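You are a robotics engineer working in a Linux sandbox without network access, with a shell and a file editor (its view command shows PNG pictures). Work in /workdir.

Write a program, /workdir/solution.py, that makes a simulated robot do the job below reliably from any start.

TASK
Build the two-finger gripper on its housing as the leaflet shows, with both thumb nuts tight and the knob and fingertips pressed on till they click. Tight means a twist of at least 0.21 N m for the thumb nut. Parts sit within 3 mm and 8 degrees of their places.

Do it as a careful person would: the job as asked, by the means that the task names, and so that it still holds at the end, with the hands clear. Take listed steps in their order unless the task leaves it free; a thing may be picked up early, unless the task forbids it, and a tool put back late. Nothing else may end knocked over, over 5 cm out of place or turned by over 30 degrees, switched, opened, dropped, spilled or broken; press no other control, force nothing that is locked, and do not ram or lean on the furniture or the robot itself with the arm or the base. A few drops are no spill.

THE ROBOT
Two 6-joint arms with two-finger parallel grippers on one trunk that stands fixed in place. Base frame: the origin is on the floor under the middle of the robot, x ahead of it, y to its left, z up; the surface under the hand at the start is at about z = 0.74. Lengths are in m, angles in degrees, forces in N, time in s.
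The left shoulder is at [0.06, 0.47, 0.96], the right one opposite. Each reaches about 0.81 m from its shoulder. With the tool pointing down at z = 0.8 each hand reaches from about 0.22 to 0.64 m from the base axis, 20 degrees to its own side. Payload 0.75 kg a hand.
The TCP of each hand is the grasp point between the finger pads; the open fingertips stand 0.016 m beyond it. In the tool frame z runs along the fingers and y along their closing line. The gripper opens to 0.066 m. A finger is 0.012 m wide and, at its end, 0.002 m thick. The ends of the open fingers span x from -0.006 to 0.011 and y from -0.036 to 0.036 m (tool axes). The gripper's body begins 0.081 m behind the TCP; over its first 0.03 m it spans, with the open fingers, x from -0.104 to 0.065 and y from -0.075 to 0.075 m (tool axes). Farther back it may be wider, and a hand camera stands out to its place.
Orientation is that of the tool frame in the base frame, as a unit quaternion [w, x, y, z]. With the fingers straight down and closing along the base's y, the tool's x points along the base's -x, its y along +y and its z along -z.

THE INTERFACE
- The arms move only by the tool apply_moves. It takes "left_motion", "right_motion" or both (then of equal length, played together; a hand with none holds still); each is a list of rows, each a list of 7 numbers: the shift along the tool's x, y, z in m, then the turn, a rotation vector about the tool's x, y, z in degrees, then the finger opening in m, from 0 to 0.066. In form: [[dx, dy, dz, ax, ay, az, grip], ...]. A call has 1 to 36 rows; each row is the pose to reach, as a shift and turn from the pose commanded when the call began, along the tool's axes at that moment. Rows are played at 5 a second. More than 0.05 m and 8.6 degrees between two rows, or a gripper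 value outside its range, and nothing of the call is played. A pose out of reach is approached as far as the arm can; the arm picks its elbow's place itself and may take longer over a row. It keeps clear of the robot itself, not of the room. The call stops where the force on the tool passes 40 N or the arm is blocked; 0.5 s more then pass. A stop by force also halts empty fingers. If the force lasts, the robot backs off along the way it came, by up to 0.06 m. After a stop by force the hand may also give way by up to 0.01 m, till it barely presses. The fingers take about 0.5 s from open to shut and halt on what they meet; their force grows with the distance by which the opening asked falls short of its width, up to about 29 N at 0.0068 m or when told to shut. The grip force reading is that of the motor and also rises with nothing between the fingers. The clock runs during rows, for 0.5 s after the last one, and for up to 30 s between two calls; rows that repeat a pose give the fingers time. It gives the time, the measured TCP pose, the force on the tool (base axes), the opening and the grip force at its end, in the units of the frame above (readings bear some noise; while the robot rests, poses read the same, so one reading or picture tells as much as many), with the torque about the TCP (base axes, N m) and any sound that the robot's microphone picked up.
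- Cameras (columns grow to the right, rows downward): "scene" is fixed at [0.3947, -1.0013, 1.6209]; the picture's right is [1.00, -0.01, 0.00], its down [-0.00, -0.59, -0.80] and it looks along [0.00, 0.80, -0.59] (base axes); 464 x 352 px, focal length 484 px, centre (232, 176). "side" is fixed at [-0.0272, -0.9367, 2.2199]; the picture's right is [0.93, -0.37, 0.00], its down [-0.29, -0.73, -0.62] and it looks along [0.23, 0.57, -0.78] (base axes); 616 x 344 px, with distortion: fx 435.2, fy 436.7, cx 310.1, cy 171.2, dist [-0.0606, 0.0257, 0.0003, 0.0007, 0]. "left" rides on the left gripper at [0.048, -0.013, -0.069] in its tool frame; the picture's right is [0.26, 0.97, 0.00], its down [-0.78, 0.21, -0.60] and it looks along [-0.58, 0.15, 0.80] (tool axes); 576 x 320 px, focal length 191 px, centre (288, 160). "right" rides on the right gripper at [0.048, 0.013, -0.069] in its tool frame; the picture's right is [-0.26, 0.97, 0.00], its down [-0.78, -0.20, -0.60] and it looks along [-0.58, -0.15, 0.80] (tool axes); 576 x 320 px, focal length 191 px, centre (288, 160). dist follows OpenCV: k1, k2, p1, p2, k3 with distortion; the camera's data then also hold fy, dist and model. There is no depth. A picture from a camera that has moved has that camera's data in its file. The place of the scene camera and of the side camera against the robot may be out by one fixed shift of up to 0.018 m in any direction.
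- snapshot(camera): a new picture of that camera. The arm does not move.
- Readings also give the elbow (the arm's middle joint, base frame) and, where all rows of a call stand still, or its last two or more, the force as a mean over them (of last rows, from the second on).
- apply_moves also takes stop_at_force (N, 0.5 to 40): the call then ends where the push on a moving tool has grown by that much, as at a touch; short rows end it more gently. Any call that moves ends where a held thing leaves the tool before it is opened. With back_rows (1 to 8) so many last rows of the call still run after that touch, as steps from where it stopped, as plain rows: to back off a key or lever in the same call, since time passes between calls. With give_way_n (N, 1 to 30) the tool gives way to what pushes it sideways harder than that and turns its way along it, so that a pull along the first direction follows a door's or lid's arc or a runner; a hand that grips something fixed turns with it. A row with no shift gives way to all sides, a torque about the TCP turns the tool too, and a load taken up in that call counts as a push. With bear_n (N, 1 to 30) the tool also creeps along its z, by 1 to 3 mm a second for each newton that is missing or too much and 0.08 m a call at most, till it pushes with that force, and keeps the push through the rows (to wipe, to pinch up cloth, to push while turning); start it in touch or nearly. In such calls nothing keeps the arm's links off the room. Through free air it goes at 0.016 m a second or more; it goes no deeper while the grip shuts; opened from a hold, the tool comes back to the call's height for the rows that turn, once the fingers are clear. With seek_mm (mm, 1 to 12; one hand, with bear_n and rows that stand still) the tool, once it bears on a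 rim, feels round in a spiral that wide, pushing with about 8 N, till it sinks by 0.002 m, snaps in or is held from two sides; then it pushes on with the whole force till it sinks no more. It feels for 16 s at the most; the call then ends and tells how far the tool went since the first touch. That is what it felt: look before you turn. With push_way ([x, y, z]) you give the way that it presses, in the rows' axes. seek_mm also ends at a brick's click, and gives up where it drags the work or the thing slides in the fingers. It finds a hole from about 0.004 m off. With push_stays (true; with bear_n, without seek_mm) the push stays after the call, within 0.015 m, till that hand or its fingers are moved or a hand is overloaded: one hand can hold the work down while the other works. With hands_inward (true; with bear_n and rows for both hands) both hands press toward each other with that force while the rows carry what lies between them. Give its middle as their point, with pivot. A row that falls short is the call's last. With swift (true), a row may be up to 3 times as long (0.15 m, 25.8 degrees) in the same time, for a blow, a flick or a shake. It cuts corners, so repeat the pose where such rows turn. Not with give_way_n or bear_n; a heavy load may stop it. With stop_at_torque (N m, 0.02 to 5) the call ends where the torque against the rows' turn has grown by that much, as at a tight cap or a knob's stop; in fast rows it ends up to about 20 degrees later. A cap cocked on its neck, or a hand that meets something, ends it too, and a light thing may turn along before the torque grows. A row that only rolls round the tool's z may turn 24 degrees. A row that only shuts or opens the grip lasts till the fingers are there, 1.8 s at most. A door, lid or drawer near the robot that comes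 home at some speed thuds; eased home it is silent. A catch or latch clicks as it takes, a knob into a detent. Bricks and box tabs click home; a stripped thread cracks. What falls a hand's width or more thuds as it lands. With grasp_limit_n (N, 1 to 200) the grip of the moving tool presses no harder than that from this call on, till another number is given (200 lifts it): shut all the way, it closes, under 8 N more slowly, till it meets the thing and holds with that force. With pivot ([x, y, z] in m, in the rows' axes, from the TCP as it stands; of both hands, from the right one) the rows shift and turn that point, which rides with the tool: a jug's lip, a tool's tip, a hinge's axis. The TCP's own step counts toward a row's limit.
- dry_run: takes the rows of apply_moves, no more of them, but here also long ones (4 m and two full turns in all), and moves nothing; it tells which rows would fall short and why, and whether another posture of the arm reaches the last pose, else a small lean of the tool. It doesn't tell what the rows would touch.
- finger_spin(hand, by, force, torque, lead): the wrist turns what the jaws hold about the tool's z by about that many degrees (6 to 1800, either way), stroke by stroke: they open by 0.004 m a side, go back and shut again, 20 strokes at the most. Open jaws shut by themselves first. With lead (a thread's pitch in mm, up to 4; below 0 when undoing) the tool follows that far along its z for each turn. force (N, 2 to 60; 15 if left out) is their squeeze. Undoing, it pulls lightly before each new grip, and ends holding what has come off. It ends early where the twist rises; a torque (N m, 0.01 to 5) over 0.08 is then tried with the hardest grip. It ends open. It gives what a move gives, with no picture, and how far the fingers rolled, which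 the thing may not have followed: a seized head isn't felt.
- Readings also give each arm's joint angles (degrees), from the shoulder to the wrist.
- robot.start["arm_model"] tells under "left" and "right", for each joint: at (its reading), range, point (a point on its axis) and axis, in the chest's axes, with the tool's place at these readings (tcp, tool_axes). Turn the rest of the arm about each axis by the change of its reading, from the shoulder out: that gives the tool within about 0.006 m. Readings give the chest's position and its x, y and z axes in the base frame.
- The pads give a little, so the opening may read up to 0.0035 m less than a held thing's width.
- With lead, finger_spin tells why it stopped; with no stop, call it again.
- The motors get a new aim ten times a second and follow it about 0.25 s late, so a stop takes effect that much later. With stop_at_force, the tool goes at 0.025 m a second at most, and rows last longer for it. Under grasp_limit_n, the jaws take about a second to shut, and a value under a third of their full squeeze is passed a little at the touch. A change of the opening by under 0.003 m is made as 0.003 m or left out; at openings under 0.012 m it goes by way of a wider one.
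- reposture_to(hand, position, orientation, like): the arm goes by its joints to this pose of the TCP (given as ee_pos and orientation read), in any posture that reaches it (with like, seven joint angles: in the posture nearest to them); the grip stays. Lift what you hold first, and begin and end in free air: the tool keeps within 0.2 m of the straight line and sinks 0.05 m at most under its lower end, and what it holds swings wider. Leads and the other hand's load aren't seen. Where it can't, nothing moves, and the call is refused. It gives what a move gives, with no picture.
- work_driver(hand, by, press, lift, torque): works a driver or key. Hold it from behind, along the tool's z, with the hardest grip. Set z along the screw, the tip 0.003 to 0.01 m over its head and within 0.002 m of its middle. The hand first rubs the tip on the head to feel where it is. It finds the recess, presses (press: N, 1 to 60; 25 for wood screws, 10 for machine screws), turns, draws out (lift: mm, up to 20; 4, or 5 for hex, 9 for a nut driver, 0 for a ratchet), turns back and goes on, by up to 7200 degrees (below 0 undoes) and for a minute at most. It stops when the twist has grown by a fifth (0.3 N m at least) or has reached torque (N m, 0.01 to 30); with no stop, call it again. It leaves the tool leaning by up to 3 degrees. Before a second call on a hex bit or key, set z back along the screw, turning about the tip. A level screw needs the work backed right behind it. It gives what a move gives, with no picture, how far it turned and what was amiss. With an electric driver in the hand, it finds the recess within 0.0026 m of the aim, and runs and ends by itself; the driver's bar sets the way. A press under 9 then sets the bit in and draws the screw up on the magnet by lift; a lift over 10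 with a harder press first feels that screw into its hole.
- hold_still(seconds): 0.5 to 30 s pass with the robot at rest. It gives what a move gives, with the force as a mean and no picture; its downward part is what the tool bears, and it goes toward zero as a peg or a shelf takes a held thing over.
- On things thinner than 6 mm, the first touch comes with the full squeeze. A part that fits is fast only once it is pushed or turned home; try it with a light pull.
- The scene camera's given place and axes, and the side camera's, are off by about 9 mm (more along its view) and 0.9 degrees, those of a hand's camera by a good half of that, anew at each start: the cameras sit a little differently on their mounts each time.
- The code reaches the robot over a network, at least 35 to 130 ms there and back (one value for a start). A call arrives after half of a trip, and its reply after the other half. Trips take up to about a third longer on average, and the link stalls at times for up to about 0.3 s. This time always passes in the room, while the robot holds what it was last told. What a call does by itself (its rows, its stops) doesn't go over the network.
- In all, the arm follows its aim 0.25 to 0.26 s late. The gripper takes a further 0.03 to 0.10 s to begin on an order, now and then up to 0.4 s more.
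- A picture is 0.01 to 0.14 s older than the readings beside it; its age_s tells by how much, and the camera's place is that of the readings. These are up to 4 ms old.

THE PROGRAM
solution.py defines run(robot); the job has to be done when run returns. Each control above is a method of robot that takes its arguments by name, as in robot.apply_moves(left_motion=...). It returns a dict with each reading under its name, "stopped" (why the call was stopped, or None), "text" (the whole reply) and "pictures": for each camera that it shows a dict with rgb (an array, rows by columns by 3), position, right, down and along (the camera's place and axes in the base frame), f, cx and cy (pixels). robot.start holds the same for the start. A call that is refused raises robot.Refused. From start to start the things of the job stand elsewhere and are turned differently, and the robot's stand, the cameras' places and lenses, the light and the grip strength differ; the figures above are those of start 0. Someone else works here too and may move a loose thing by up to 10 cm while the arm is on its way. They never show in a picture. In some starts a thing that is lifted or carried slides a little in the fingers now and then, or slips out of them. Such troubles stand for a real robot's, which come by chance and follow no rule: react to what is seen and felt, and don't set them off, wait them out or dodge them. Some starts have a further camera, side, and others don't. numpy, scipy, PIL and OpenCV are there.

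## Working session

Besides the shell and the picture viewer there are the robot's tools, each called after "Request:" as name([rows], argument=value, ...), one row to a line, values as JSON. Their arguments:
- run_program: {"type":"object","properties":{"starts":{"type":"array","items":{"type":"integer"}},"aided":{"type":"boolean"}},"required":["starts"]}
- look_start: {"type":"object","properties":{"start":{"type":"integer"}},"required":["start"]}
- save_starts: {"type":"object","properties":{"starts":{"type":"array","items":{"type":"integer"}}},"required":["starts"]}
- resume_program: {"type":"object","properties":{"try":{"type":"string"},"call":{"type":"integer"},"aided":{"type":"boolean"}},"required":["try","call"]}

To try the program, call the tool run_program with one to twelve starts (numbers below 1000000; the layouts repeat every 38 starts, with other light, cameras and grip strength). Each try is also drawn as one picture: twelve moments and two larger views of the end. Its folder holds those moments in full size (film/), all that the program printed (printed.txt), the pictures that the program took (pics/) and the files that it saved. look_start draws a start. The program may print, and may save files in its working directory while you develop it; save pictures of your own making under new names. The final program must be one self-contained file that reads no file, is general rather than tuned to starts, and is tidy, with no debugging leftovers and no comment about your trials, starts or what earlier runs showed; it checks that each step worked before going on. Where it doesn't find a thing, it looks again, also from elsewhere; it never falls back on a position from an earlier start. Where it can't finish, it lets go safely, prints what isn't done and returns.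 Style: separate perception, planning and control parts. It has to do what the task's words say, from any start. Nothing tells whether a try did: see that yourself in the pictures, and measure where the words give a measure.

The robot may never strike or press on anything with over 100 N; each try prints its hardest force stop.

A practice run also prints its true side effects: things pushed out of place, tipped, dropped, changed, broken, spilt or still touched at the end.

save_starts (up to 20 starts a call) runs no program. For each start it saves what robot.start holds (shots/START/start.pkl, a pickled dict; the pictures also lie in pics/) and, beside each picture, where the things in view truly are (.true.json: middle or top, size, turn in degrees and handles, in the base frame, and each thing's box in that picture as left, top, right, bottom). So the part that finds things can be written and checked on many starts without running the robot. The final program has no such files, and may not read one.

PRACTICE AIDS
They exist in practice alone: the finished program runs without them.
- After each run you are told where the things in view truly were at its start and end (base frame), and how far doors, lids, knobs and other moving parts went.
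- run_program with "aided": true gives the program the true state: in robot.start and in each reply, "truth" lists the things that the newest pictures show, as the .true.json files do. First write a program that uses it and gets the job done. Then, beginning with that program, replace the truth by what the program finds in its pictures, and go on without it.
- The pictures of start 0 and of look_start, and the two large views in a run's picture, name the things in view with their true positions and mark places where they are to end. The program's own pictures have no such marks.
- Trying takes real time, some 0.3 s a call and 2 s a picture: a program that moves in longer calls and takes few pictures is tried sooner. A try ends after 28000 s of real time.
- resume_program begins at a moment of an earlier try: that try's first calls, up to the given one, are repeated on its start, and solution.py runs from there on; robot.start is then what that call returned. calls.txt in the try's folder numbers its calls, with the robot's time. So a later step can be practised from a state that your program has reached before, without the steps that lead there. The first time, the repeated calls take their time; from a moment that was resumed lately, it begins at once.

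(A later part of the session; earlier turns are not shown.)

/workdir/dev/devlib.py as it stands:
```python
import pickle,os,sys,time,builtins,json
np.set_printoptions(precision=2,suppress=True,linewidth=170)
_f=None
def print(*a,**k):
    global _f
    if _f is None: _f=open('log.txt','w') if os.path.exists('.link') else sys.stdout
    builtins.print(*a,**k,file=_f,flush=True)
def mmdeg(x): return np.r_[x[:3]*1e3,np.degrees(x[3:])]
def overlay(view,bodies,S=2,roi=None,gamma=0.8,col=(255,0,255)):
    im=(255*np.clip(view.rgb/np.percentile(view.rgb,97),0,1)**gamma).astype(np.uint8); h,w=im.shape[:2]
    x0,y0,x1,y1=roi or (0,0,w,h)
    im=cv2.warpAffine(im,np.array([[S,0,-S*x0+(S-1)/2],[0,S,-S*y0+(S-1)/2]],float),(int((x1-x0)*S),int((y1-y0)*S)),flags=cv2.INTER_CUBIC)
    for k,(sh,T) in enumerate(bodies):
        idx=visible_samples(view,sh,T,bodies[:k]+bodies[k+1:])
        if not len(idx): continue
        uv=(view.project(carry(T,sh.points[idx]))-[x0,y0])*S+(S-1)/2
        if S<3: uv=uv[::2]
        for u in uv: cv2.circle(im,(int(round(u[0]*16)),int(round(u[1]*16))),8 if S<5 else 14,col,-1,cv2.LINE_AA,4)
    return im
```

```bash
cd /workdir; ls; ls src dev; wc -l src/*; cat dev/mk.sh
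```

```text
dev
pics
runs
shots
solution.py
src
start0
v
dev:
S15.pkl
S15b.pkl
S15c.pkl
ba.py
ba1.pkl
base.py
cal.pkl
col.pkl
crop.py
devlib.py
e2.py
e3.py
env.py
hooks.py
j1.py
kinds.py
look.py
lv.py
mk.sh
models.py
mont.py
params.json
r1.py
r2.py
r3.py
r4.py
rec.py
s1.py
t1.py
t10.py
t11.py
t12.py
t13.py
t14.py
t15.py
t16.py
t17.py
t18.py
t19.py
t2.py
t20.py
t21.py
t22.py
t3.py
t30.py
t31.py
t32.py
t33.py
t34.py
t35.py
t36.py
t4.py
t5.py
t6.py
t7.py
t8.py
t9.py
truthlib.py
v0.py
x0.py
x1.py

src:
a_geometry.py
b_shapes.py
c_hand.py
c_parts.py
d_kinematics.py
e_vision.py
f_finding.py
g_planning.py
g_planning2.py
g_planning3.py
h_control.py
i_cell.py
j_job.py
    75 src/a_geometry.py
   154 src/b_shapes.py
    48 src/c_hand.py
   104 src/c_parts.py
    77 src/d_kinematics.py
   355 src/e_vision.py
   265 src/f_finding.py
    94 src/g_planning.py
   173 src/g_planning2.py
    76 src/g_planning3.py
   202 src/h_control.py
   196 src/i_cell.py
   482 src/j_job.py
  2301 total
#!/bin/bash
# usage: mk.sh ["extra python"] -> solution.py (dev build);  mk.sh final -> clean build
cd /workdir
if [ "$1" = final ]; then cat src/[a-z]*.py | grep -v '#D$' > solution.py
else (cat src/[a-z]*.py; grep -v -E '^(_f=None|def print|    global _f|    if _f is None|    builtins.print)' dev/devlib.py; cat dev/hooks.py; echo "$1") > solution.py; fi
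python3 -c "compile(open('solution.py').read(),'s','exec')"
```

```bash
cd /workdir; cat src/j_job.py
```

```text
# ======================================================================================
# Control: taking parts and putting them down
# ======================================================================================

def take(cell, part, plan):
    """Grips a part as planned and lifts it. Returns the arm."""
    scene, hold, arm = cell.scene, plan.hold, cell.use(plan.side)
    part.local = part.local @ inverse(part.pose()) @ plan.start

    def goal(height):
        return raised(part.pose() @ hold.local, height)

    cell.travel(arm, goal(HOVER), hold.opening(8 * MM))
    cell.confirm(arm, part)
    arm.glide(goal(HOVER - 10 * MM))
    if not arm.glide(goal(4 * MM), grip=hold.opening(6 * MM), rest=1) or np.abs(arm.error(goal(4 * MM), PAD)[:3]).max() > 6 * MM:
        cell.doubted.add(part)
        raise Setback(f"the hand did not get down to the {part.kind.name}")
    cell.confirm(arm, part)
    arm.step(goal(0))
    arm.settle(goal(0), spread([0.8, 0.8, 1.0], 1.0))
    arm.set_grip(0, hold.grip.force)
    if arm.opening > hold.width + 1.5 * MM:
        arm.set_grip(0, hold.grip.force)
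    note('  closed %.1f' % (arm.opening * 1e3), arm.reply[arm.side + '_grip_force'], mmdeg(arm.error(goal(0), PAD))) #D
    if not -4.5 * MM < arm.opening - hold.width < 2 * MM:
        arm.set_grip(hold.opening(8 * MM))
        cell.doubted.add(part)
        raise Setback(f"the fingers did not close on the {part.kind.name}")
    scene.hand_over(part, arm)
    part.local = frame([0, -carry(part.local @ hold.local, PAD)[1], 0]) @ part.local
    scene.loosen(part, spread([0.4, 0.4, 0.3], [0.7, 1.0, 1.0 if part.kind.period else 0.01]))
    cell.rise(arm, HOVER + max(part.rim - part.pose()[2, 3], 0))
    before = part.local.copy() #D
    cell.see(arm)
    note('  in hand', mmdeg(twist_between(before, part.local, PAD))) #D
    return arm


def lower(arm, goal, point, push, lowest):
    """Goes down toward a tool pose until something bears the push, a click is heard or point is at lowest above it.

    Returns how high the point then is.
    """
    wanted = height = -arm.error(goal, point)[2]
    idle, clicks = min(arm.force[2] + 1, 2), arm.clicks
    out = [] #D
    while height > lowest and arm.clicks == clicks:
        lead = height - wanted
        if lead > (5 + push / 1.5) * MM or lead > 3 * MM and arm.force[2] > idle + push:
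            break
        wanted = min(wanted, height) - 2.5 * MM
        going = arm.step(raised(goal, wanted), free=False)
        height = -arm.error(goal, point)[2]
        e = arm.error(goal, point); out.append('%.1f/%.0f(%.1f,%.1f)%.0f' % (height * 1e3, (height - wanted) * 1e3, -e[0] * 1e3, -e[1] * 1e3, arm.force[2]) + sound(arm.reply)) #D
        if not going:
            break
    note('  lower', ' '.join(out if len(out) < 10 else out[:3] + ['..'] + out[-6:])) #D
    if height - wanted > 3 * MM:
        arm.step(raised(goal, height - 1 * MM), free=False)
    return height


def set_down(cell, arm, part, pose):
    """Stands the held part on the table at a pose."""
    def goal(height):
        return raised(pose, height) @ inverse(part.local)

    cell.travel(arm, goal(HOVER))
    cell.see(arm)
    arm.glide(goal(4 * MM))
    lower(arm, goal(0), part.local[:3, 3], 3, -8 * MM)
    cell.check_hold(arm)
    stood = part.pose()
    arm.set_grip(arm.opening + 12 * MM)
    cell.scene.put(part, None, about_z(yaw_of(stood), [*stood[:2, 3], TABLE]),
                   spread([1.5, 1.5, 0.05], [0.02, 0.02, 2 if part.kind.period else 0.01]))
    cell.rise(arm, HOVER)
    cell.confirm(arm, part)


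# ======================================================================================
# Control: screwing a thumb nut down
# ======================================================================================

class NutRunner:
    """Runs a nut that stands on its stud down in strokes, and tightens it."""

    TIGHT, AIM = 0.24, 0.29

    def __init__(self, cell, seat, nut):
        self.cell, self.seat, self.nut = cell, seat, nut
        self.strokes = plan_strokes(self.axis(), cell.obstacles([nut]))
        if self.strokes is None:
            raise Setback("no hand can turn the thumb nut")
        self.arm = cell.use(self.strokes.side)
        note('STROKES', self.arm.side, self.strokes.lean, self.strokes.headings[[0, -1]]) #D

    def axis(self):
        return self.cell.housing.pose() @ frame(self.nut.local[:3, 3])

    def gap(self):
        return self.nut.local[2, 3] - self.seat.local[2, 3]

    def tool(self, heading, firm=False):
        return self.strokes.tool(self.axis(), heading, firm)

    def look(self):
        self.cell.scene.loosen(self.nut, spread([0.02, 0.02, 0.6], 0.01))
        self.cell.confirm(self.arm, self.cell.housing)

    def come_down(self, heading, firm=False):
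        self.cell.travel(self.arm, raised(self.tool(heading, firm), 25 * MM), self.strokes.hold.opening(Strokes.GAP))
        self.look()
        self.arm.glide(self.tool(heading, firm), rest=1)
        self.look()

    def grip(self, heading, firm=False):
        self.arm.settle(self.tool(heading, firm), spread([0.8, 0.8, 1.5], 1), tries=4)
        self.arm.set_grip(0)
        if abs(self.arm.opening - self.strokes.hold.width + 1.5 * MM) > 3.5 * MM:
            self.let_go()
            raise Setback("the fingers did not close on the thumb nut")

    def let_go(self):
        return self.arm.set_grip(self.strokes.hold.opening(Strokes.GAP))

    def sweep(self, headings, sink=0.0, **options):
        """Carries the hand round the nut. False where it was stopped."""
        arm = self.arm
        if self.strokes.lean:
            return arm.follow([arm.joints_for(raised(self.tool(h), -sink)) for h in headings[1:]], free=False, **options)
        if sink:
            arm.step(raised(self.tool(headings[0]), -sink), free=False)
        return arm.roll(headings[0] - headings[-1], 22 if options.pop("swift", False) else 8, **options)

    def run_down(self):
        """Strokes until the twist rises. Returns the angle that the hand turned."""
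        headings, turned = self.strokes.headings, 0.0
        self.come_down(headings[0])
        while True:
            self.grip(headings[0])
            free = self.sweep(headings, 2 * MM * (self.gap() > self.seat.release - 1 * MM), stop_at_torque=0.1)
            angle = (headings[0] - self.strokes.heading(self.axis(), self.arm.pose()) + 20) % 360 - 20
            note('  stroke %.0f gap %.1f' % (angle, self.gap() * 1e3), mmdeg(self.arm.error(self.tool(headings[0] - angle), PAD))[:3], self.arm.force, self.arm.moment, 'g %.1f' % (self.arm.opening * 1e3), sound(self.arm.reply)) #D
            turned += angle
            self.nut.local = raised(self.nut.local, -min(THREAD_PITCH * angle / 360, max(self.gap(), 0)))
            if not self.let_go() or not free or turned > 2600:
                self.cell.rise(self.arm, 25 * MM)
                self.look()
                return turned
            self.sweep(headings[::-1], swift=True)
            self.look()

    def tighten(self):
        """Turns on in short steps. Returns the twist reached, against what the empty hand reads on the same way."""
        arm, headings = self.arm, self.strokes.headings
        headings = headings[max(len(headings) // 2 - 3, 0)] - np.arange(0, min(46, np.ptp(headings) + 1), 5)
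        self.come_down(headings[0], True)

        def turn_to(heading):
            return arm.follow([arm.joints_for(self.tool(heading, True))], free=False)

        idle = []
        for heading in headings[1:]:
            turn_to(heading)
            idle.append(arm.moment[2])
        for heading in headings[-2::-3]:
            turn_to(heading)
        arm.step(self.tool(headings[0], True))
        self.grip(headings[0], True)
        twist = 0.0
        out = [] #D
        for heading in headings[1:]:
            going = turn_to(heading)
            astray = np.linalg.norm(arm.error(self.tool(self.strokes.heading(self.axis(), arm.pose()), True), PAD)[:2])
            twist = max(twist, arm.moment[2] - np.mean(idle))
            out.append('%.0f:M%.2f e%.1f F%.0f%s' % (wrap(headings[0] - self.strokes.heading(self.axis(), arm.pose())), arm.moment[2], astray * 1e3, np.hypot(*arm.force[:2]), sound(arm.reply))) #D
            if twist > self.AIM or astray > 3.5 * MM or not going:
                break
        note('  tighten %.2f idle' % twist, np.array(idle), ' | '.join(out)) #D
        self.let_go()
        self.cell.rise(arm, 25 * MM)
        self.look()
        return twist

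    def run(self):
        turned = 0.0
        for _ in range(8):
            turned += self.run_down()
            note('  run down %.0f gap %.1f' % (turned, self.gap() * 1e3)) #D
            if self.gap() < 1.8 * MM and any(self.tighten() > enough for enough in (self.AIM - 0.02, self.TIGHT)):
                return
            if turned > 2600:
                break
        raise Setback("the thumb nut did not get tight")


# ======================================================================================
# The job
# ======================================================================================

NUDGES = np.array([(0, 0, 0), (0, 0, 0), (0.8, 0, 0), (-0.8, 0, 0), (0, 0.8, 0), (0, -0.8, 0)]) * MM
HOME = 2 * MM


class Job:
    """Builds the gripper, seat by seat in the leaflet's order."""

    def __init__(self, cell):
        self.cell, self.scene, self.housing = cell, cell.scene, cell.housing
        self.placed, self.done = {}, []
        self.plan, self.failed = None, []

    def build(self):
        if not self.cell.surveyed:
            self.cell.survey()
        for seat in SEATS[len(self.done):]:
            checkpoint(self) #D
            self.failed = []
            for tries_left in range(8, -1, -1):
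                try:
                    self.complete(seat)
                    break
                except Setback as setback:
                    note('SETBACK', setback) #D
                    if not tries_left:
                        raise setback
                    self.draw_back()
            self.done.append(seat)

    def draw_back(self):
        for arm in self.cell.arms.values():
            if arm not in self.cell.parked:
                try:
                    self.cell.rise(arm, np.clip(0.92 - arm.pose()[2, 3], 0.015, 0.05))
                except Setback:
                    pass

    def complete(self, seat):
        cell = self.cell
        if seat in self.placed and self.placed[seat].parent is not self.housing:
            del self.placed[seat]
        if cell.doubted or any(t.lost and t.kind in (seat.kind, HOUSING, HOLDER) for t in self.scene.things):
            cell.find_lost()
        if self.housing.lost:
            raise Setback("the housing was not found")
        if seat not in self.placed:
            self.fit(seat, *self.fetch(seat))
        if seat.how == "screw":
            NutRunner(cell, seat, self.placed[seat]).run()
        elif seat.how == "click" and not self.placed[seat].clicked:
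            self.press(seat, self.placed[seat])

    def place_of(self, seat):
        """Where on the housing a part belongs, given where the sliding part under it has come to lie."""
        if not seat.on:
            return seat.local
        shift = (self.placed[seat.on].local @ inverse(seat.on.local) @ seat.local)[:2, 3] - seat.local[:2, 3]
        return frame(np.r_[shift, 0]) @ seat.local

    def goals(self, seat):
        return alike(seat.kind, self.housing.pose() @ raised(self.place_of(seat), seat.release))

    def spots(self, part):
        return free_spots(part.kind, self.cell.obstacles([part]), self.scene.table)

    def fetch(self, seat):
        """Gets a part for a seat into a hand. Returns the arm, the part and its goal."""
        cell, rise = self.cell, seat.entry + 16 * MM
        for arm in cell.arms.values():
            part = cell.held(arm)
            if part:
                hold, obstacles = self.plan.hold, cell.obstacles()
                hold.local = inverse(part.local)
                cost, goal = best_stance(arm.side, hold, self.goals(seat), obstacles, 2.5 * MM, rise)
                if part.kind is seat.kind and self.plan not in self.failed and cost < 10:
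                    return cell.use(arm.side), part, goal
                self.put_away(arm, part)
        for _ in range(4):
            parts = [t for t in self.scene.things if t.kind is seat.kind and not t.gone() and t not in self.placed.values()]
            if not parts:
                raise Setback(f"the {seat.kind.name} was not found")
            part, self.plan, direct = self.choose(seat, parts, rise)
            note('INSTALL' if direct else 'MOVE', part.kind.name, self.plan.side, 'lean', self.plan.hold.lean, 'w', self.plan.hold.width, 'cost %.1f' % self.plan.cost, 't %.0f' % cell.arms[self.plan.side].reply['time']) #D
            arm = take(cell, part, self.plan)
            if direct:
                return arm, part, self.plan.goal
            set_down(cell, arm, part, self.plan.goal)
        raise Setback(f"the {seat.kind.name} could not be taken to its place")

    def put_away(self, arm, part):
        pose = plan_set_down(arm.side, self.plan.hold, self.spots(part), self.cell.obstacles())
        if pose is None:
            raise Setback(f"there is no room to put the {part.kind.name} down")
        set_down(self.cell, self.cell.use(arm.side), part, pose)

    def choose(self, seat, parts, rise):
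        """The next transfer: of a part to its seat, else to a spot that suits better, else of a thing that is in the way."""
        cell, kind, goals = self.cell, seat.kind, self.goals(seat)
        options = []
        for part in parts:
            plan = plan_transfer(kind, alike(kind, part.pose()), goals, rise, cell.obstacles([part]), self.failed)
            options += [(plan.cost, part, plan, True)] if plan else []
        for part in parts if not options or min(o[0] for o in options) > 11 else ():
            staging = plan_staging(kind, alike(kind, part.pose()), self.spots(part), goals, rise, cell.obstacles([part]))
            if staging:
                options.append((max(staging[1].cost, staging[2].cost) + 5, part, staging[1], False))
        if options:
            return min(options, key=lambda o: o[0])[1:]
        for part in parts:
            near = [t for t in self.scene.things if t.parent is None and t is not part and t.kind.grips and not t.lost]
            for other in sorted(near, key=lambda t: np.linalg.norm(t.middle() - part.middle()) - t.shape.radius)[:3]:
                if plan_removal(kind, alike(kind, part.pose()), self.spots(part), cell.obstacles([part, other])):
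                    plan = plan_removal(other.kind, alike(other.kind, other.pose()),
                                        free_spots(other.kind, cell.obstacles(), self.scene.table), cell.obstacles([other]))
                    if plan:
                        return other, plan, False
        raise Setback(f"the {kind.name} can't be reached")

    def fit(self, seat, arm, part, goal):
        """Puts the held part into its seat and lets go."""
        cell, housing = self.cell, self.housing
        way_round = frame(R=(inverse(housing.pose()) @ goal)[:3, :3])
        if seat.on:
            self.scene.loosen(self.placed[seat.on], spread([1.2, 0.2, 0.1], 0.2))

        def place():
            return frame(self.place_of(seat)[:3, 3]) @ way_round

        def tool(height):
            return housing.pose() @ raised(place(), height) @ inverse(part.local)

        def gap():
            return twist_between(housing.pose() @ place(), part.pose(), part.pose()[:3, 3])

        clear = max(seat.entry + 16 * MM, self.scene.with_load(housing).high[2] + 10 * MM - seat.local[2, 3])
        cell.travel(arm, drawn_in(arm.side, tool(clear), 0, 0))
        cell.confirm(arm, housing)
        arm.glide(tool(seat.entry + 11 * MM))
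        clicks = arm.clicks
        for nudge in NUDGES:
            arm.step(tool(seat.entry + 7 * MM), rest=1)
            cell.confirm(arm, housing)
            for height in (4 * MM, 2 * MM):
                arm.step(frame(nudge) @ tool(seat.entry + height))
            arm.settle(frame(nudge) @ tool(seat.entry + 2 * MM), spread([0.5, 0.5, 1.3], 0.7), part.local[:3, 3])
            note('  entry', mmdeg(arm.error(frame(nudge) @ tool(seat.entry + 2 * MM), part.local[:3, 3]))) #D
            push, lowest = {"click": (24, -2 * MM), "drop": (5, seat.release)}.get(seat.how, (5, -6 * MM))
            height = lower(arm, frame(nudge) @ tool(0), part.local[:3, 3], push, lowest)
            cell.check_hold(arm)
            if seat.how == "slide" and height > HOME + 0.5 * MM:
                arm.seek(8, 3)
                note('  SEEK', mmdeg(gap()), sound(arm.reply)[:150]) #D
            cell.see(arm)
            note('  DOWN', mmdeg(gap())) #D
            if arm.clicks > clicks and seat.how == "click" or self.is_home(seat, gap()):
                break
            arm.glide(tool(seat.entry + 10 * MM), free=False)
            arm.anchored or arm.anchor()
        else:
            self.failed.append(self.plan)
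            raise Setback(f"the {part.kind.name} did not go in")
        part.clicked = arm.clicks > clicks
        if seat.how == "screw":
            self.start_thread(arm, part)
        height = 0 if part.clicked or seat.how not in ("click", "screw") else gap()[2]
        arm.set_grip(self.plan.hold.opening((7 if seat.how == "screw" else 2.5) * MM))
        self.scene.put(part, housing, raised(place(), height), spread([0.3, 0.3, 2], [0.5, 0.5, 1 if part.kind.period else 0.01]))
        self.placed[seat] = part
        cell.rise(arm, HOVER)
        self.inspect(seat, arm, part)

    @staticmethod
    def is_home(seat, gap):
        """Whether a held part that is this far from its place may be let go."""
        highest = {"click": seat.entry - 1 * MM, "drop": seat.entry - 4 * MM, "screw": seat.entry}.get(seat.how, HOME)
        lowest = seat.release - 2.5 * MM if seat.how == "screw" else -np.inf
        return lowest < gap[2] < highest and np.linalg.norm(gap[:2]) < (1.8 if seat.how in ("screw", "click") else 3.2) * MM

    def start_thread(self, arm, nut):
        """Gives the held nut its first turn, as far as the hand has room."""
        obstacles, outline = self.cell.obstacles(), hand_points(self.plan.hold.opening(Strokes.GAP))
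        path = []
        for angle in range(0, 121, 8):
            tool = raised(nut.pose(), -2 * MM) @ about_z(-angle) @ inverse(nut.local)
            if not reachable(arm.side, np.array([tool, raised(tool, HOVER)])).all() or obstacles.clearance(tool, *outline) < 1.5 * MM:
                break
            path.append(arm.joints_for(tool))
        if path:
            arm.follow(path, free=False)
        note('  first stroke', 8 * len(path), arm.force, arm.moment, sound(arm.reply)) #D

    def inspect(self, seat, arm, part):
        """Makes sure by sight that a part that was let go sits in its place."""
        scene, place = self.scene, part.local
        doubt = spread([0.4, 0.4, 2], [0.5, 0.5, 1 if part.kind.period else 0.01])

        def judge(view):
            before, results = scene.state(), []
            for lift in np.arange(0, seat.entry + 3 * MM, 5 * MM):
                scene.put(part, self.housing, raised(place, lift), doubt)
                fits = scene.observe(view)
                fit = fits.get(part, Fit())
                results.append((fit.quality - 0.08 * (lift > 0) if fit.seen > 5 else -1, scene.state()))
                record(self.cell, view, fits) if not lift else 0 #D
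                scene.restore(before)
                if results[0][0] > 0.58:
                    break
            quality, state = max(results, key=lambda r: r[0])
            if quality > 0.4:
                scene.restore(state)
            note('  SEATED', part.kind.name, mmdeg(twist_between(seat.local, part.local, seat.local[:3, 3]))[:3], *['%.2f' % r[0] for r in results]) #D
            return quality

        quality = judge(arm.look())
        if quality <= 0.4:
            quality = max([quality] + [judge(view) for view in self.cell.views_of(part.middle(), 0.09, 2)])
        if 0 <= quality < 0.33:
            del self.placed[seat]
            scene.put(part, None, part.pose(), doubt)
            part.lost = True
            raise Setback(f"the {part.kind.name} is not in its place")
        if part.local[2, 3] - seat.local[2, 3] > 3.3 * MM and seat.how not in ("click", "screw"):
            del self.placed[seat]
            part.rim = self.housing.pose()[2, 3] + seat.local[2, 3] + seat.entry - 20 * MM
            raise Setback(f"the {part.kind.name} is not all the way in")

    def press(self, seat, part):
        """Presses on a part with the shut fingers until it clicks."""
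        cell = self.cell

        def top():
            return carry(self.housing.pose(), np.r_[part.local[:2, 3], seat.local[2, 3] + part.shape.high[2]])

        plan = plan_press(top(), cell.obstacles([part]))
        if plan is None:
            raise Setback(f"no hand can press the {part.kind.name} on")
        side, pose, point = plan
        arm = cell.use(side)

        def tool(height):
            return frame(top() + height * UP - pose[:3, :3] @ point, pose[:3, :3])

        cell.travel(arm, tool(seat.entry + 22 * MM), 0.03)
        self.scene.loosen(part, spread([0.3, 0.3, 1], 0.3))
        cell.confirm(arm, self.housing)
        arm.set_grip(0)
        arm.glide(tool(seat.entry + 3 * MM))
        arm.settle(tool(seat.entry + 3 * MM), spread([1, 1, 1.5], 1.5), point)
        clicks = arm.clicks
        height = lower(arm, tool(0), point, 27, -4 * MM)
        cell.rise(arm, HOVER)
        arm.set_grip(0.04)
        part.local = raised(part.local, seat.local[2, 3] - part.local[2, 3])
        self.inspect(seat, arm, part)
        part.clicked = arm.clicks > clicks or max(height, part.local[2, 3] - seat.local[2, 3]) < 1 * MM
        if not part.clicked:
            raise Setback(f"the {part.kind.name} did not click")

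    def withdraw(self):
        """Stands down whatever a hand still holds, and takes both hands out of the way."""
        self.draw_back() if len(self.done) < len(SEATS) else None
        for arm in self.cell.arms.values():
            try:
                if self.cell.held(arm):
                    self.put_away(arm, self.cell.held(arm))
                self.cell.park(arm)
            except Setback as setback:
                print(f"The {arm.side} hand is not out of the way: {setback}.")


def run(robot):
    job = Job(Cell(robot))
    try:
        job.build()
    except (Setback, robot.Refused) as trouble:
        left = ", ".join(seat.kind.name for seat in SEATS[len(job.done):])
        print(f"Not finished, as {trouble}. Not fitted: {left}.")
    job.withdraw()
```

```bash
cd /workdir; cat src/h_control.py src/i_cell.py dev/hooks.py
```

```text
# ======================================================================================
# Control: one arm
# ======================================================================================

class Slack:
    """How far an arm's joints rest from their aims: a sag, a friction band round it and a tremor (degrees)."""

    TREMOR, TREMOR_TRAVEL = spread(0.55, 0.14), 4 * MM
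    DOUBT = np.array([0.03, 0.15, 0.12, 0.05, 0.08, 0.05])

    def __init__(self, side):
        self.side = side
        self.x = np.zeros(18)
        self.P = np.diag(np.r_[self.DOUBT, 0.6 * self.DOUBT, np.full(6, 0.2)] ** 2)

    def band(self, q):
        out = np.hypot(*(forward(self.side, q)[:2, 3] - SHOULDERS[self.side][:2]))
        return (np.array([0, 0.1 + 2.7 * out, 0.22, 0, 0.18, 0]) + self.x[:6],
                np.maximum(np.array([0.16, 0.5 + 1.35 * out, 0.42, 0.15, 0.18, 0.17]) + self.x[6:12], 0.05))

    def tremor(self, q):
        J = jacobian(self.side, q, forward(self.side, q)[:3, 3])
        M = np.degrees(np.linalg.solve(J.T @ J + 1e-5 * np.eye(6), J.T * self.TREMOR))
        return M @ M.T

    def lasting(self, aims):
        """The share of the present tremor that outlasts a move through these aims."""
        travel = np.linalg.norm(np.diff(forward(self.side, aims)[:, :3, 3], axis=0), axis=1).sum()
        return max(1 - travel / self.TREMOR_TRAVEL, 0.0)

    def loosen(self, share):
        self.P[range(6), range(6)] += (share * self.DOUBT) ** 2

    def move(self, aims):
        keep = self.lasting(aims)
        F = np.r_[np.ones(12), np.full(6, keep)]
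        self.x, self.P = F * self.x, self.P * np.outer(F, F)
        self.P[12:, 12:] += (1 - keep ** 2) * self.tremor(aims[-1])
        self.loosen(np.sqrt(min(0.01 + np.abs(aims[-1] - aims[0])[:3].sum() / 80, 0.5)))

    def learn(self, q, aim, ways):
        """Takes in where the joints came to rest; ways tells how each turned last, 0 for not at all."""
        sag, half = self.band(q)
        off = q - aim - sag - self.x[12:]
        ways = np.where(ways != 0, ways, -np.sign(off) * (np.abs(off) > half))
        used = np.flatnonzero(ways)
        A = np.hstack([np.eye(6), -np.diag(ways), np.eye(6)])[used]
        gain = self.P @ A.T @ np.linalg.inv(A @ self.P @ A.T + 0.05 ** 2 * np.eye(len(used)))
        self.x = self.x + gain @ (off + ways * half)[used]
        self.P = self.P - gain @ A @ self.P


class Arm:
    """Moves one arm by its joints, allowing for their slack and for the calibration that the scene keeps."""

    def __init__(self, robot, side):
        self.robot, self.side, self.slack = robot, side, Slack(side)
        self.signs = np.array([1, 1, 1, 1, 1, 1]) if side == "right" else np.array([-1, 1, 1, -1, 1, -1])
        self.offsets, self.flex, self.clicks = np.zeros(6), np.zeros(6), 0
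        self.read(robot.start)
        self.mount = inverse(self.read_pose) @ picture_pose(robot.start["pictures"][side])
        self.aim, self.anchored, self.grip = self.q.copy(), False, min(self.opening, FULL_OPENING)

    def read(self, reply):
        def value(name):
            return np.array(reply[f"{self.side}_{name}"], float)

        w, x, y, z = value("orientation")
        self.read_pose = frame(value("ee_pos"), Rotation.from_quat([x, y, z, w]).as_matrix())
        q, tcp = value("joint angles")[[0, 1, 3, 4, 5, 6]] * self.signs, self.read_pose[:3, 3]
        J = jacobian(self.side, q, tcp)[:3] * np.radians(1)
        self.q = q + J.T @ np.linalg.solve(J @ J.T + np.eye(3) * (1.5 * MM) ** 2, tcp - forward(self.side, q)[:3, 3])
        self.force, self.moment = value("contact_force"), value("moment")
        self.opening, self.reply = float(value("opening")), reply
        self.clicks += any("heard" in line and ("snap" in line or "click" in line) for line in reply.get("text", "").splitlines())

    def corrected(self, q, read_pose):
        return forward(self.side, q + self.offsets) @ inverse(forward(self.side, q)) @ read_pose

    def pose(self):
        return self.corrected(self.q, self.read_pose)

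    def joints_for(self, T):
        return backward(self.side, T) - self.offsets

    def error(self, goal, point):
        """The twist that takes the tool to goal, about a point given in the tool's frame."""
        pose = self.pose()
        return twist_between(pose, goal, carry(pose, point))

    def look(self):
        return View(self.robot.snapshot(camera=self.side)["pictures"][self.side], self)

    def anchor(self):
        """Makes the commanded pose a known one, so that rows can be reckoned from it. For free air only."""
        T = forward(self.side, self.q - self.slack.band(self.q)[0])
        x, y, z, w = Rotation.from_matrix(T[:3, :3]).as_quat().tolist()
        try:
            self.read(self.robot.reposture_to(hand=self.side, position=T[:3, 3].tolist(), orientation=[w, x, y, z]))
        except self.robot.Refused:
            return
        self.aim, self.anchored = backward(self.side, T), True

    def play(self, aims, grip=None, **options):
        """Sends joint aims as rows. False where the robot stopped or fell short."""
        self.grip = self.grip if grip is None else float(np.clip(grip, 0, FULL_OPENING))
        for first in range(0, len(aims), 36):
            part = np.array(aims[first:first + 36])
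            steps = inverse(forward(self.side, self.aim)) @ forward(self.side, part)
            rows = [[*T[:3, 3].tolist(), *np.degrees(turn_of(T)).tolist(), self.grip] for T in steps]
            reply = self.robot.apply_moves(**{self.side + "_motion": rows}, **options)
            self.read(reply)
            self.slack.move(np.vstack([self.aim, part]))
            self.aim = part[-1]
            if reply["stopped"] or "commanded pose is now" in reply["text"] or "out of reach" in reply["text"]:
                self._lose_aim()
                return False
        return True

    def _lose_aim(self):
        self.aim, self.anchored = self.q.copy(), False
        self.slack.loosen(1.5)

    def _rows_to(self, start, end, swift):
        a, b = forward(self.side, np.array([start, end]))
        size = max(np.linalg.norm(b[:3, 3] - a[:3, 3]) / 0.047, np.degrees(np.linalg.norm(turn_of(inverse(a) @ b))) / 8.2)
        count = int(size / (3 if swift else 1)) + 1
        return [start + (end - start) * (k + 1) / count for k in range(count)]

    def follow(self, path, grip=None, rest=0, free=True, **options):
        """Goes through joint postures, each aim leading by the slack of the way that its joint turns."""
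        tremor = np.sqrt(np.diag(self.slack.tremor(path[-1])))
        aims, aim, last, run = [], self.aim, self.q.copy(), np.zeros(6)
        for q in path:
            sag, half = self.slack.band(q)
            step = q - last
            lead = np.clip(step / (0.6 * tremor), -1, 1)
            lead[1] = np.sign(step[1]) if abs(step[1]) > 0.04 else np.clip((aim - q + sag)[1] / half[1], -1, 1)
            aim = q - sag + lead * half
            aim = aim - self.slack.x[12:] * self.slack.lasting(np.array([self.aim, aim]))
            aim[2] = max(aim[2], JOINT_LOW[2] + 4)
            aims += self._rows_to(aims[-1] if aims else self.aim, aim, options.get("swift"))
            run = np.where(run * step > 0, run + step, np.where(np.abs(lead) == 1, step, 0))
            last = np.where(np.abs(lead) == 1, q, last)
        before = self.q
        done = self.play(aims + [aim] * rest, grip, **options)
        if done and free:
            gone = self.q - before if len(path) == 1 else run / 10
            self.slack.learn(self.q, self.aim, np.where((np.abs(lead) == 1) & (gone * lead > 0.07), lead, 0))
        return done

    def line(self, goal, step):
        """Postures along the straight line to a pose."""
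        start = self.pose()
        twist = twist_between(start, goal, start[:3, 3])
        count = int(max(np.linalg.norm(twist[:3]) / step, np.degrees(np.linalg.norm(twist[3:])) / (step * 400))) + 1
        drift = self.q - self.joints_for(start)
        return [self.joints_for(twisted(start, twist * (k + 1) / count, start[:3, 3])) + drift for k in range(count)]

    def glide(self, goal, step=8 * MM, **options):
        return self.follow(self.line(goal, step), **options)

    def step(self, goal, **options):
        return self.follow(self.line(goal, 1.0), **options)

    def trim(self, goal, point, allowed):
        """The posture that puts a point of the tool within allowed of goal, sparing the joints with most slack."""
        J = jacobian(self.side, self.q + self.offsets, carry(self.pose(), point)) * np.radians(1) / allowed[:, None]
        error = self.error(goal, point) / allowed
        for still in ([1, 2], [1], []):
            used = [k for k in range(6) if k not in still]
            change = np.zeros(6)
            change[used] = np.linalg.solve(J[:, used].T @ J[:, used] + 0.5 * np.eye(len(used)), J[:, used].T @ error)
            if np.abs(J @ change - error).max() < 0.7:
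                break
        return self.q + change

    def settle(self, goal, allowed, point=PAD, tries=6):
        """Trims the tool in free air until it is within allowed of goal."""
        for _ in range(tries):
            if (np.abs(self.error(goal, point)) < allowed).all():
                return True
            self.follow([self.trim(goal, point, allowed)])
        return bool((np.abs(self.error(goal, point)) < allowed).all())

    def set_grip(self, opening, force=200, rows=2):
        done = self.play([self.aim] * rows, opening, grasp_limit_n=force)
        self.slack.loosen(1)
        return done

    def seek(self, force, width):
        """Pushes straight down with that force and feels for the opening within width (mm)."""
        way = -self.pose()[2, :3]
        self.play([self.aim] * 2, bear_n=force, seek_mm=width, push_way=way.tolist())
        self._lose_aim()

    def roll(self, degrees, pace, **options):
        """Turns the last joint alone, by up to pace degrees a row."""
        count = int(np.ceil(abs(degrees) / pace - 1e-6))
        return self.play([self.aim + np.eye(6)[5] * degrees * (k + 1) / count for k in range(count)], **options)


# ======================================================================================
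# Control: both arms among the things
# ======================================================================================

class Setback(Exception):
    """A step did not go as planned."""


class Cell:
    """The robot's arms and what is known of the things before it."""

    def __init__(self, robot):
        self.arms = {side: Arm(robot, side) for side in SHOULDERS}
        self.scene = scene = Scene(list(self.arms.values()))
        self.parked, self.doubted, self.surveyed = set(), set(), False
        self.housing = scene.add(HOUSING)
        for kind in INVENTORY:
            thing = scene.add(kind)
            for peg in PEGS if kind is HOLDER else ():
                scene.put(scene.add(WASHER), thing, peg, spread([0.5, 0.5, 0.2], [0.3, 0.3, 0.01]))

    def held(self, arm):
        return next((t for t in self.scene.things if t.parent is arm and not t.lost), None)

    def obstacles(self, but=()):
        bodies = self.scene.fixtures + self.scene.standing(but)
        if not self.surveyed:
            bodies.append((UNSEEN, frame(TABLE * UP)))
        elif self.housing.lost:
            top = self.scene.with_load(self.housing).high[2] / MM
            bodies.append((Shape(block("slate", 380, 300, 0, top), spacing=200), self.housing.pose()))
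        return Obstacles(bodies)

    def outline(self, arm):
        points, margins = hand_points(max(arm.grip, arm.opening))
        part = self.held(arm)
        if part:
            load = carry(part.local, part.shape.points[::7])
            points, margins = np.vstack([points, load]), np.r_[margins, np.zeros(len(load))]
        return points, margins

    def check_hold(self, arm):
        part = self.held(arm)
        if part and arm.opening < min(np.ptp(part.shape.corners, axis=0).min(), min(g.width for g in part.kind.grips) * MM) / 2 + 0.5 * MM:
            self.scene.put(part, None, part.pose(), spread(1, 1))
            part.lost = True
            raise Setback(f"the {part.kind.name} slipped out of the fingers")

    def rise(self, arm, height):
        """Lifts the hand straight up, or as near to that as it can reach."""
        arm.glide(drawn_in(arm.side, raised(arm.pose(), height), 0, 0), free=False)
        if not arm.anchored:
            arm.anchor()
        self.check_hold(arm)

    def travel(self, arm, goal, opening=None):
        if not arm.anchored:
            arm.anchor()
        if opening is not None:
            arm.grip = opening
        route = plan_route(arm.side, arm.pose(), goal, self.obstacles(), *self.outline(arm))
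        if route is None:
            raise Setback("the hand has no free way")
        self.parked.discard(arm)
        arrived = arm.follow([q - arm.offsets for q in route], swift=True, rest=2)
        note('travel stopped', sound(arm.reply), arm.force, arm.opening) if not arrived else 0 #D
        self.check_hold(arm)
        if not arrived:
            raise Setback("the hand was stopped on its way")

    def park(self, arm):
        if arm not in self.parked:
            self.travel(arm, frame([0.30, SHOULDERS[arm.side][1], 1.03], leaning(0, 10)))
            self.parked.add(arm)

    def use(self, side):
        """The arm of that side, once the other is out of its way."""
        for arm in self.arms.values():
            if arm.side != side:
                self.park(arm)
        return self.arms[side]

    def see(self, arm):
        """Takes a picture in, allowing for a slide of the held part. Returns how well each thing fitted it."""
        self.check_hold(arm)
        scene, view, part = self.scene, arm.look(), self.held(arm)
        before = scene.state()
        T0 = view.T.copy() #D
        fits = scene.observe(view)
        for shift, angle in ((2, 4), (5, 12)) if part in fits else ():
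            steady = scene.state()
            scene.restore(before)
            scene.loosen(part, spread([shift, 0.1, shift], [0.5, angle, 0.5]))
            slid = scene.observe(view)
            if slid[part].quality > max(fits[part].quality + 0.05, part.least):
                note('  SLID %.2f %.2f' % (fits[part].quality, slid[part].quality), mmdeg(twist_between(steady[1][scene.things.index(part)][1], part.local, PAD))) #D
                fits = slid
            else:
                scene.restore(steady)
            if fits[part].quality > 0.55:
                break
        for thing, fit in fits.items():
            if isinstance(thing, Thing) and thing.parent is None and fit.seen > 15:
                (self.doubted.add if fit.quality < 0.2 else self.doubted.discard)(thing)
        record(self, view, fits, T0) #D
        return fits

    def confirm(self, arm, thing):
        """Looks at a thing and makes sure that it, and what stands near it, is where it was."""
        fit = self.see(arm).get(thing, Fit())
        if fit.seen > 5 and fit.quality < thing.least:
            self.doubted.add(thing)
            raise Setback(f"the {thing.kind.name} is not where it was")
        if not self.held(arm) and any(np.linalg.norm(t.middle() - thing.middle()) < 0.12 for t in self.doubted):
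            raise Setback(f"something beside the {thing.kind.name} is not where it was")

    def sweep(self, height=0.9, swing=0):
        """Pictures of the whole table."""
        views = []
        for side in sorted(self.arms, key=lambda s: self.arms[s] in self.parked):
            arm = self.use(side)
            for pose in sweep_poses(side, height, swing) if not self.held(arm) else ():
                if self.obstacles().clearance(pose, *hand_points(FULL_OPENING)) > 12 * MM:
                    self.travel(arm, pose, FULL_OPENING)
                    views.append(arm.look())
                    record(self, views[-1]) #D
        return views

    def views_of(self, point, distance, count):
        """Pictures of a point from several sides, by a hand that holds nothing."""
        outlines = {side: hand_points(FULL_OPENING) for side, arm in self.arms.items() if not self.held(arm)}
        side, poses = viewpoints(point, distance, count, self.obstacles(), outlines)
        views = []
        for pose in poses:
            self.travel(self.use(side), pose, FULL_OPENING)
            views.append(self.arms[side].look())
            record(self, views[-1]) #D
        return views

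    def survey(self):
        """Finds the housing and everything else for the first time."""
        survey = Survey(self.scene)
        for height, swing in ((0.9, 0), (0.93, 25), (0.89, -25)):
            survey.add(self.sweep(height, swing))
            if self.housing.lost:
                survey.lay_out(self.housing)
            self.surveyed = not self.housing.lost
            if self.surveyed and self.identify(survey, WHOLE_TABLE):
                break
        if not self.surveyed:
            raise Setback("the housing was not found")

    def identify(self, survey, region):
        """Enters the lost things that a survey shows in a region, after a closer look where it leaves doubt."""
        unsure = []
        for thing in [t for t in self.scene.things if t.lost]:
            found = survey.candidates(thing, region)
            note('  find', thing.kind.name, *['%.0f e%.2f c%.2f %s' % (f.score, f.edges, f.colour, f.middle[:2] * 1e3) for f in found[:2]]) if not found or not found[0].certain or region is not WHOLE_TABLE else 0 #D
            if found and found[0].certain:
                survey.enter(thing, found[0])
            else:
                unsure.append(thing)
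        for thing in unsure:
            seen = []
            for _ in range(4):
                found = survey.candidates(thing, region)
                fresh = [s for s in found if s.score > 0 and all(np.linalg.norm(s.middle - p) > 0.03 for p in seen)]
                note('  again', thing.kind.name, *['%.0f e%.2f c%.2f %s' % (f.score, f.edges, f.colour, f.middle[:2] * 1e3) for f in found[:2]]) #D
                if found and (found[0].certain or found[0].likely and found[0] not in fresh):
                    survey.enter(thing, found[0])
                if not thing.lost or not fresh or len(seen) == 3:
                    break
                seen.append(fresh[0].middle)
                survey.add(self.views_of(np.r_[seen[-1][:2], TABLE + 0.01], 0.12, 3))
        return not any(t.lost for t in self.scene.things)

    def find_lost(self):
        """Looks for what is lost or in doubt: round its last place, then on the whole table."""
        was = {thing: thing.middle() for thing in self.doubted}
        for thing in self.doubted:
            thing.lost = True
        self.doubted, survey = set(), Survey(self.scene)
        for thing in self.scene.things:
            if thing.lost and thing.pose()[2, 3] > 0:
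                x, y, _ = thing.middle()
                survey.add(self.views_of(np.array([x, y, TABLE]), 0.21 if thing is self.housing else 0.155, 4))
                self.identify(survey, (max(x - 0.15, 0.18), x + 0.15, y - 0.15, y + 0.15))
        if any(t.lost for t in self.scene.things):
            survey.add(self.sweep(0.93))
            self.identify(survey, WHOLE_TABLE)
        for thing, middle in was.items():
            note('REFOUND', thing.kind.name, thing.lost, (thing.middle() - middle) * 1e3) #D
            if not thing.lost and np.linalg.norm(thing.middle() - middle) < 4 * MM:
                thing.least = 0.3
LOG=[]; CALLS=[0]; CHECK=[]; _nf=None
def note(*a):
    global _nf
    if _nf is None: _nf=open('log.txt','w') if os.path.exists('.link') else sys.stdout
    builtins.print(*a,file=_nf,flush=True)
def sound(r): return ' '.join(l for l in r['text'].split('\n') if not l.startswith(('time','left_','right_','chest','left joints','right joints','stops so far'))).replace('; the commanded pose is now the measured one','')
def record(cell,v,fits=None,T0=None):
    LOG.append(dict(tag=sys._getframe(2).f_code.co_name+'/'+sys._getframe(3).f_code.co_name,side=v.arm.side,call=CALLS[0],f=v.focal,T=v.T.copy(),tool=v.tool.copy(),q=v.q,g=v.opening,read=v.read_pose,reply={k:x for k,x in v.arm.reply.items() if k!='pictures'},pic={k:x for k,x in LASTPIC[0].items() if k!='rgb'},
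        jpg=cv2.imencode('.webp',v.rgb,[cv2.IMWRITE_WEBP_QUALITY,101])[1],things=[(t.kind.name,t.pose(v),isinstance(t.parent,Arm)) for t in cell.scene.things if not t.gone()]))
    with open('log.pks','ab') as f: pickle.dump(LOG[-1],f)
    LOG[-1]=None
    if fits: note('  see #%d'%(len(LOG)-1),mmdeg(twist_between(T0,v.T,T0[:3,3]))[:3] if T0 is not None else '',' '.join('%s %.2f'%(t.kind.name[:8],f.quality) for t,f in fits.items() if f.seen>5 and isinstance(t,Thing) and (f.quality<.45 or isinstance(t.parent,Arm) or t.kind is HOUSING)))
LASTPIC=[None]
class Counting:
    def __init__(s,r): s._r=r; s.start=r.start; s.Refused=r.Refused
    def __getattr__(s,n):
        f=getattr(s._r,n)
        def g(**k):
            CALLS[0]+=1; r=f(**k)
            if n=='snapshot': LASTPIC[0]=r['pictures'][k['camera']]
            elif 'heard' in r['text'] or r['stopped']: note('    [call %d] %s'%(CALLS[0],sound(r)[:160]))
            return r
        return g
def checkpoint(job):
    c=job.cell; sc=c.scene; ix=lambda p:None if p is None else p.side if isinstance(p,Arm) else sc.things.index(p)
    CHECK.append(dict(call=CALLS[0],done=len(job.done),placed={SEATS.index(s):ix(t) for s,t in job.placed.items()},parked=[a.side for a in c.parked],doubted=[ix(t) for t in c.doubted],P=sc.P.copy(),table=sc.table,leaf=sc.fixtures[1][1],
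        things=[(ix(t.parent),{k:v for k,v in vars(t).items() if k not in('kind','shape','parent')}) for t in sc.things],
        arms={s:({k:v for k,v in vars(a).items() if k not in('robot','slack','reply')},a.slack.x.copy(),a.slack.P.copy(),sc.last_posture[a],{k:v for k,v in a.reply.items() if k!='pictures'}) for s,a in c.arms.items()},start=START[0]))
    pickle.dump(CHECK,open('check.pkl','wb')); note('CHECKPOINT',len(job.done),'call',CALLS[0])
START=[None]
def revive(robot,ck):
    robot.start=ck['start']; job=Job(Cell(robot)); c=job.cell; sc=c.scene; CALLS[0]=ck['call']
    ob=lambda i:None if i is None else c.arms[i] if isinstance(i,str) else sc.things[i]
    for t,(p,d) in zip(sc.things,ck['things']): t.parent=ob(p); vars(t).update(d)
    for s,(d,x,P,lp,rep) in ck['arms'].items(): a=c.arms[s]; vars(a).update(d); a.slack.x,a.slack.P,sc.last_posture[a],a.reply=x,P,lp,rep
    sc.P,sc.table=ck['P'],ck['table']; sc.fixtures[1:]=[(LEAFLET,ck['leaf'])]; c.surveyed=True; c.parked={ob(s) for s in ck['parked']}; c.doubted={ob(i) for i in ck['doubted']}
    job.done=SEATS[:ck['done']]; job.placed={SEATS[k]:ob(i) for k,i in ck['placed'].items()}
    return job
RESUME=None; STOP=None
def run(robot):
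    robot=Counting(robot); t0=time.time()
    if RESUME: job=revive(robot,[c for c in pickle.load(open('/workdir/runs/%s/check.pkl'%RESUME[0],'rb')) if c['done']==RESUME[1]][0])
    else: job=Job(Cell(robot))
    START[0]=dict(robot.start,pictures={s:dict(p,rgb=None) for s,p in robot.start['pictures'].items()}); pickle.dump(START[0],open('start.pkl','wb'))
    if STOP: del SEATS[STOP:]
    try: job.build()
    except Exception as e:
        import traceback; note(traceback.format_exc()); builtins.print('FAILED at',len(job.done),repr(e))
    try: job.withdraw()
    except Exception: import traceback; note(traceback.format_exc())
    note('END',len(job.done),'real %.0f s, cpu %.0f s'%(time.time()-t0,time.process_time()))
```

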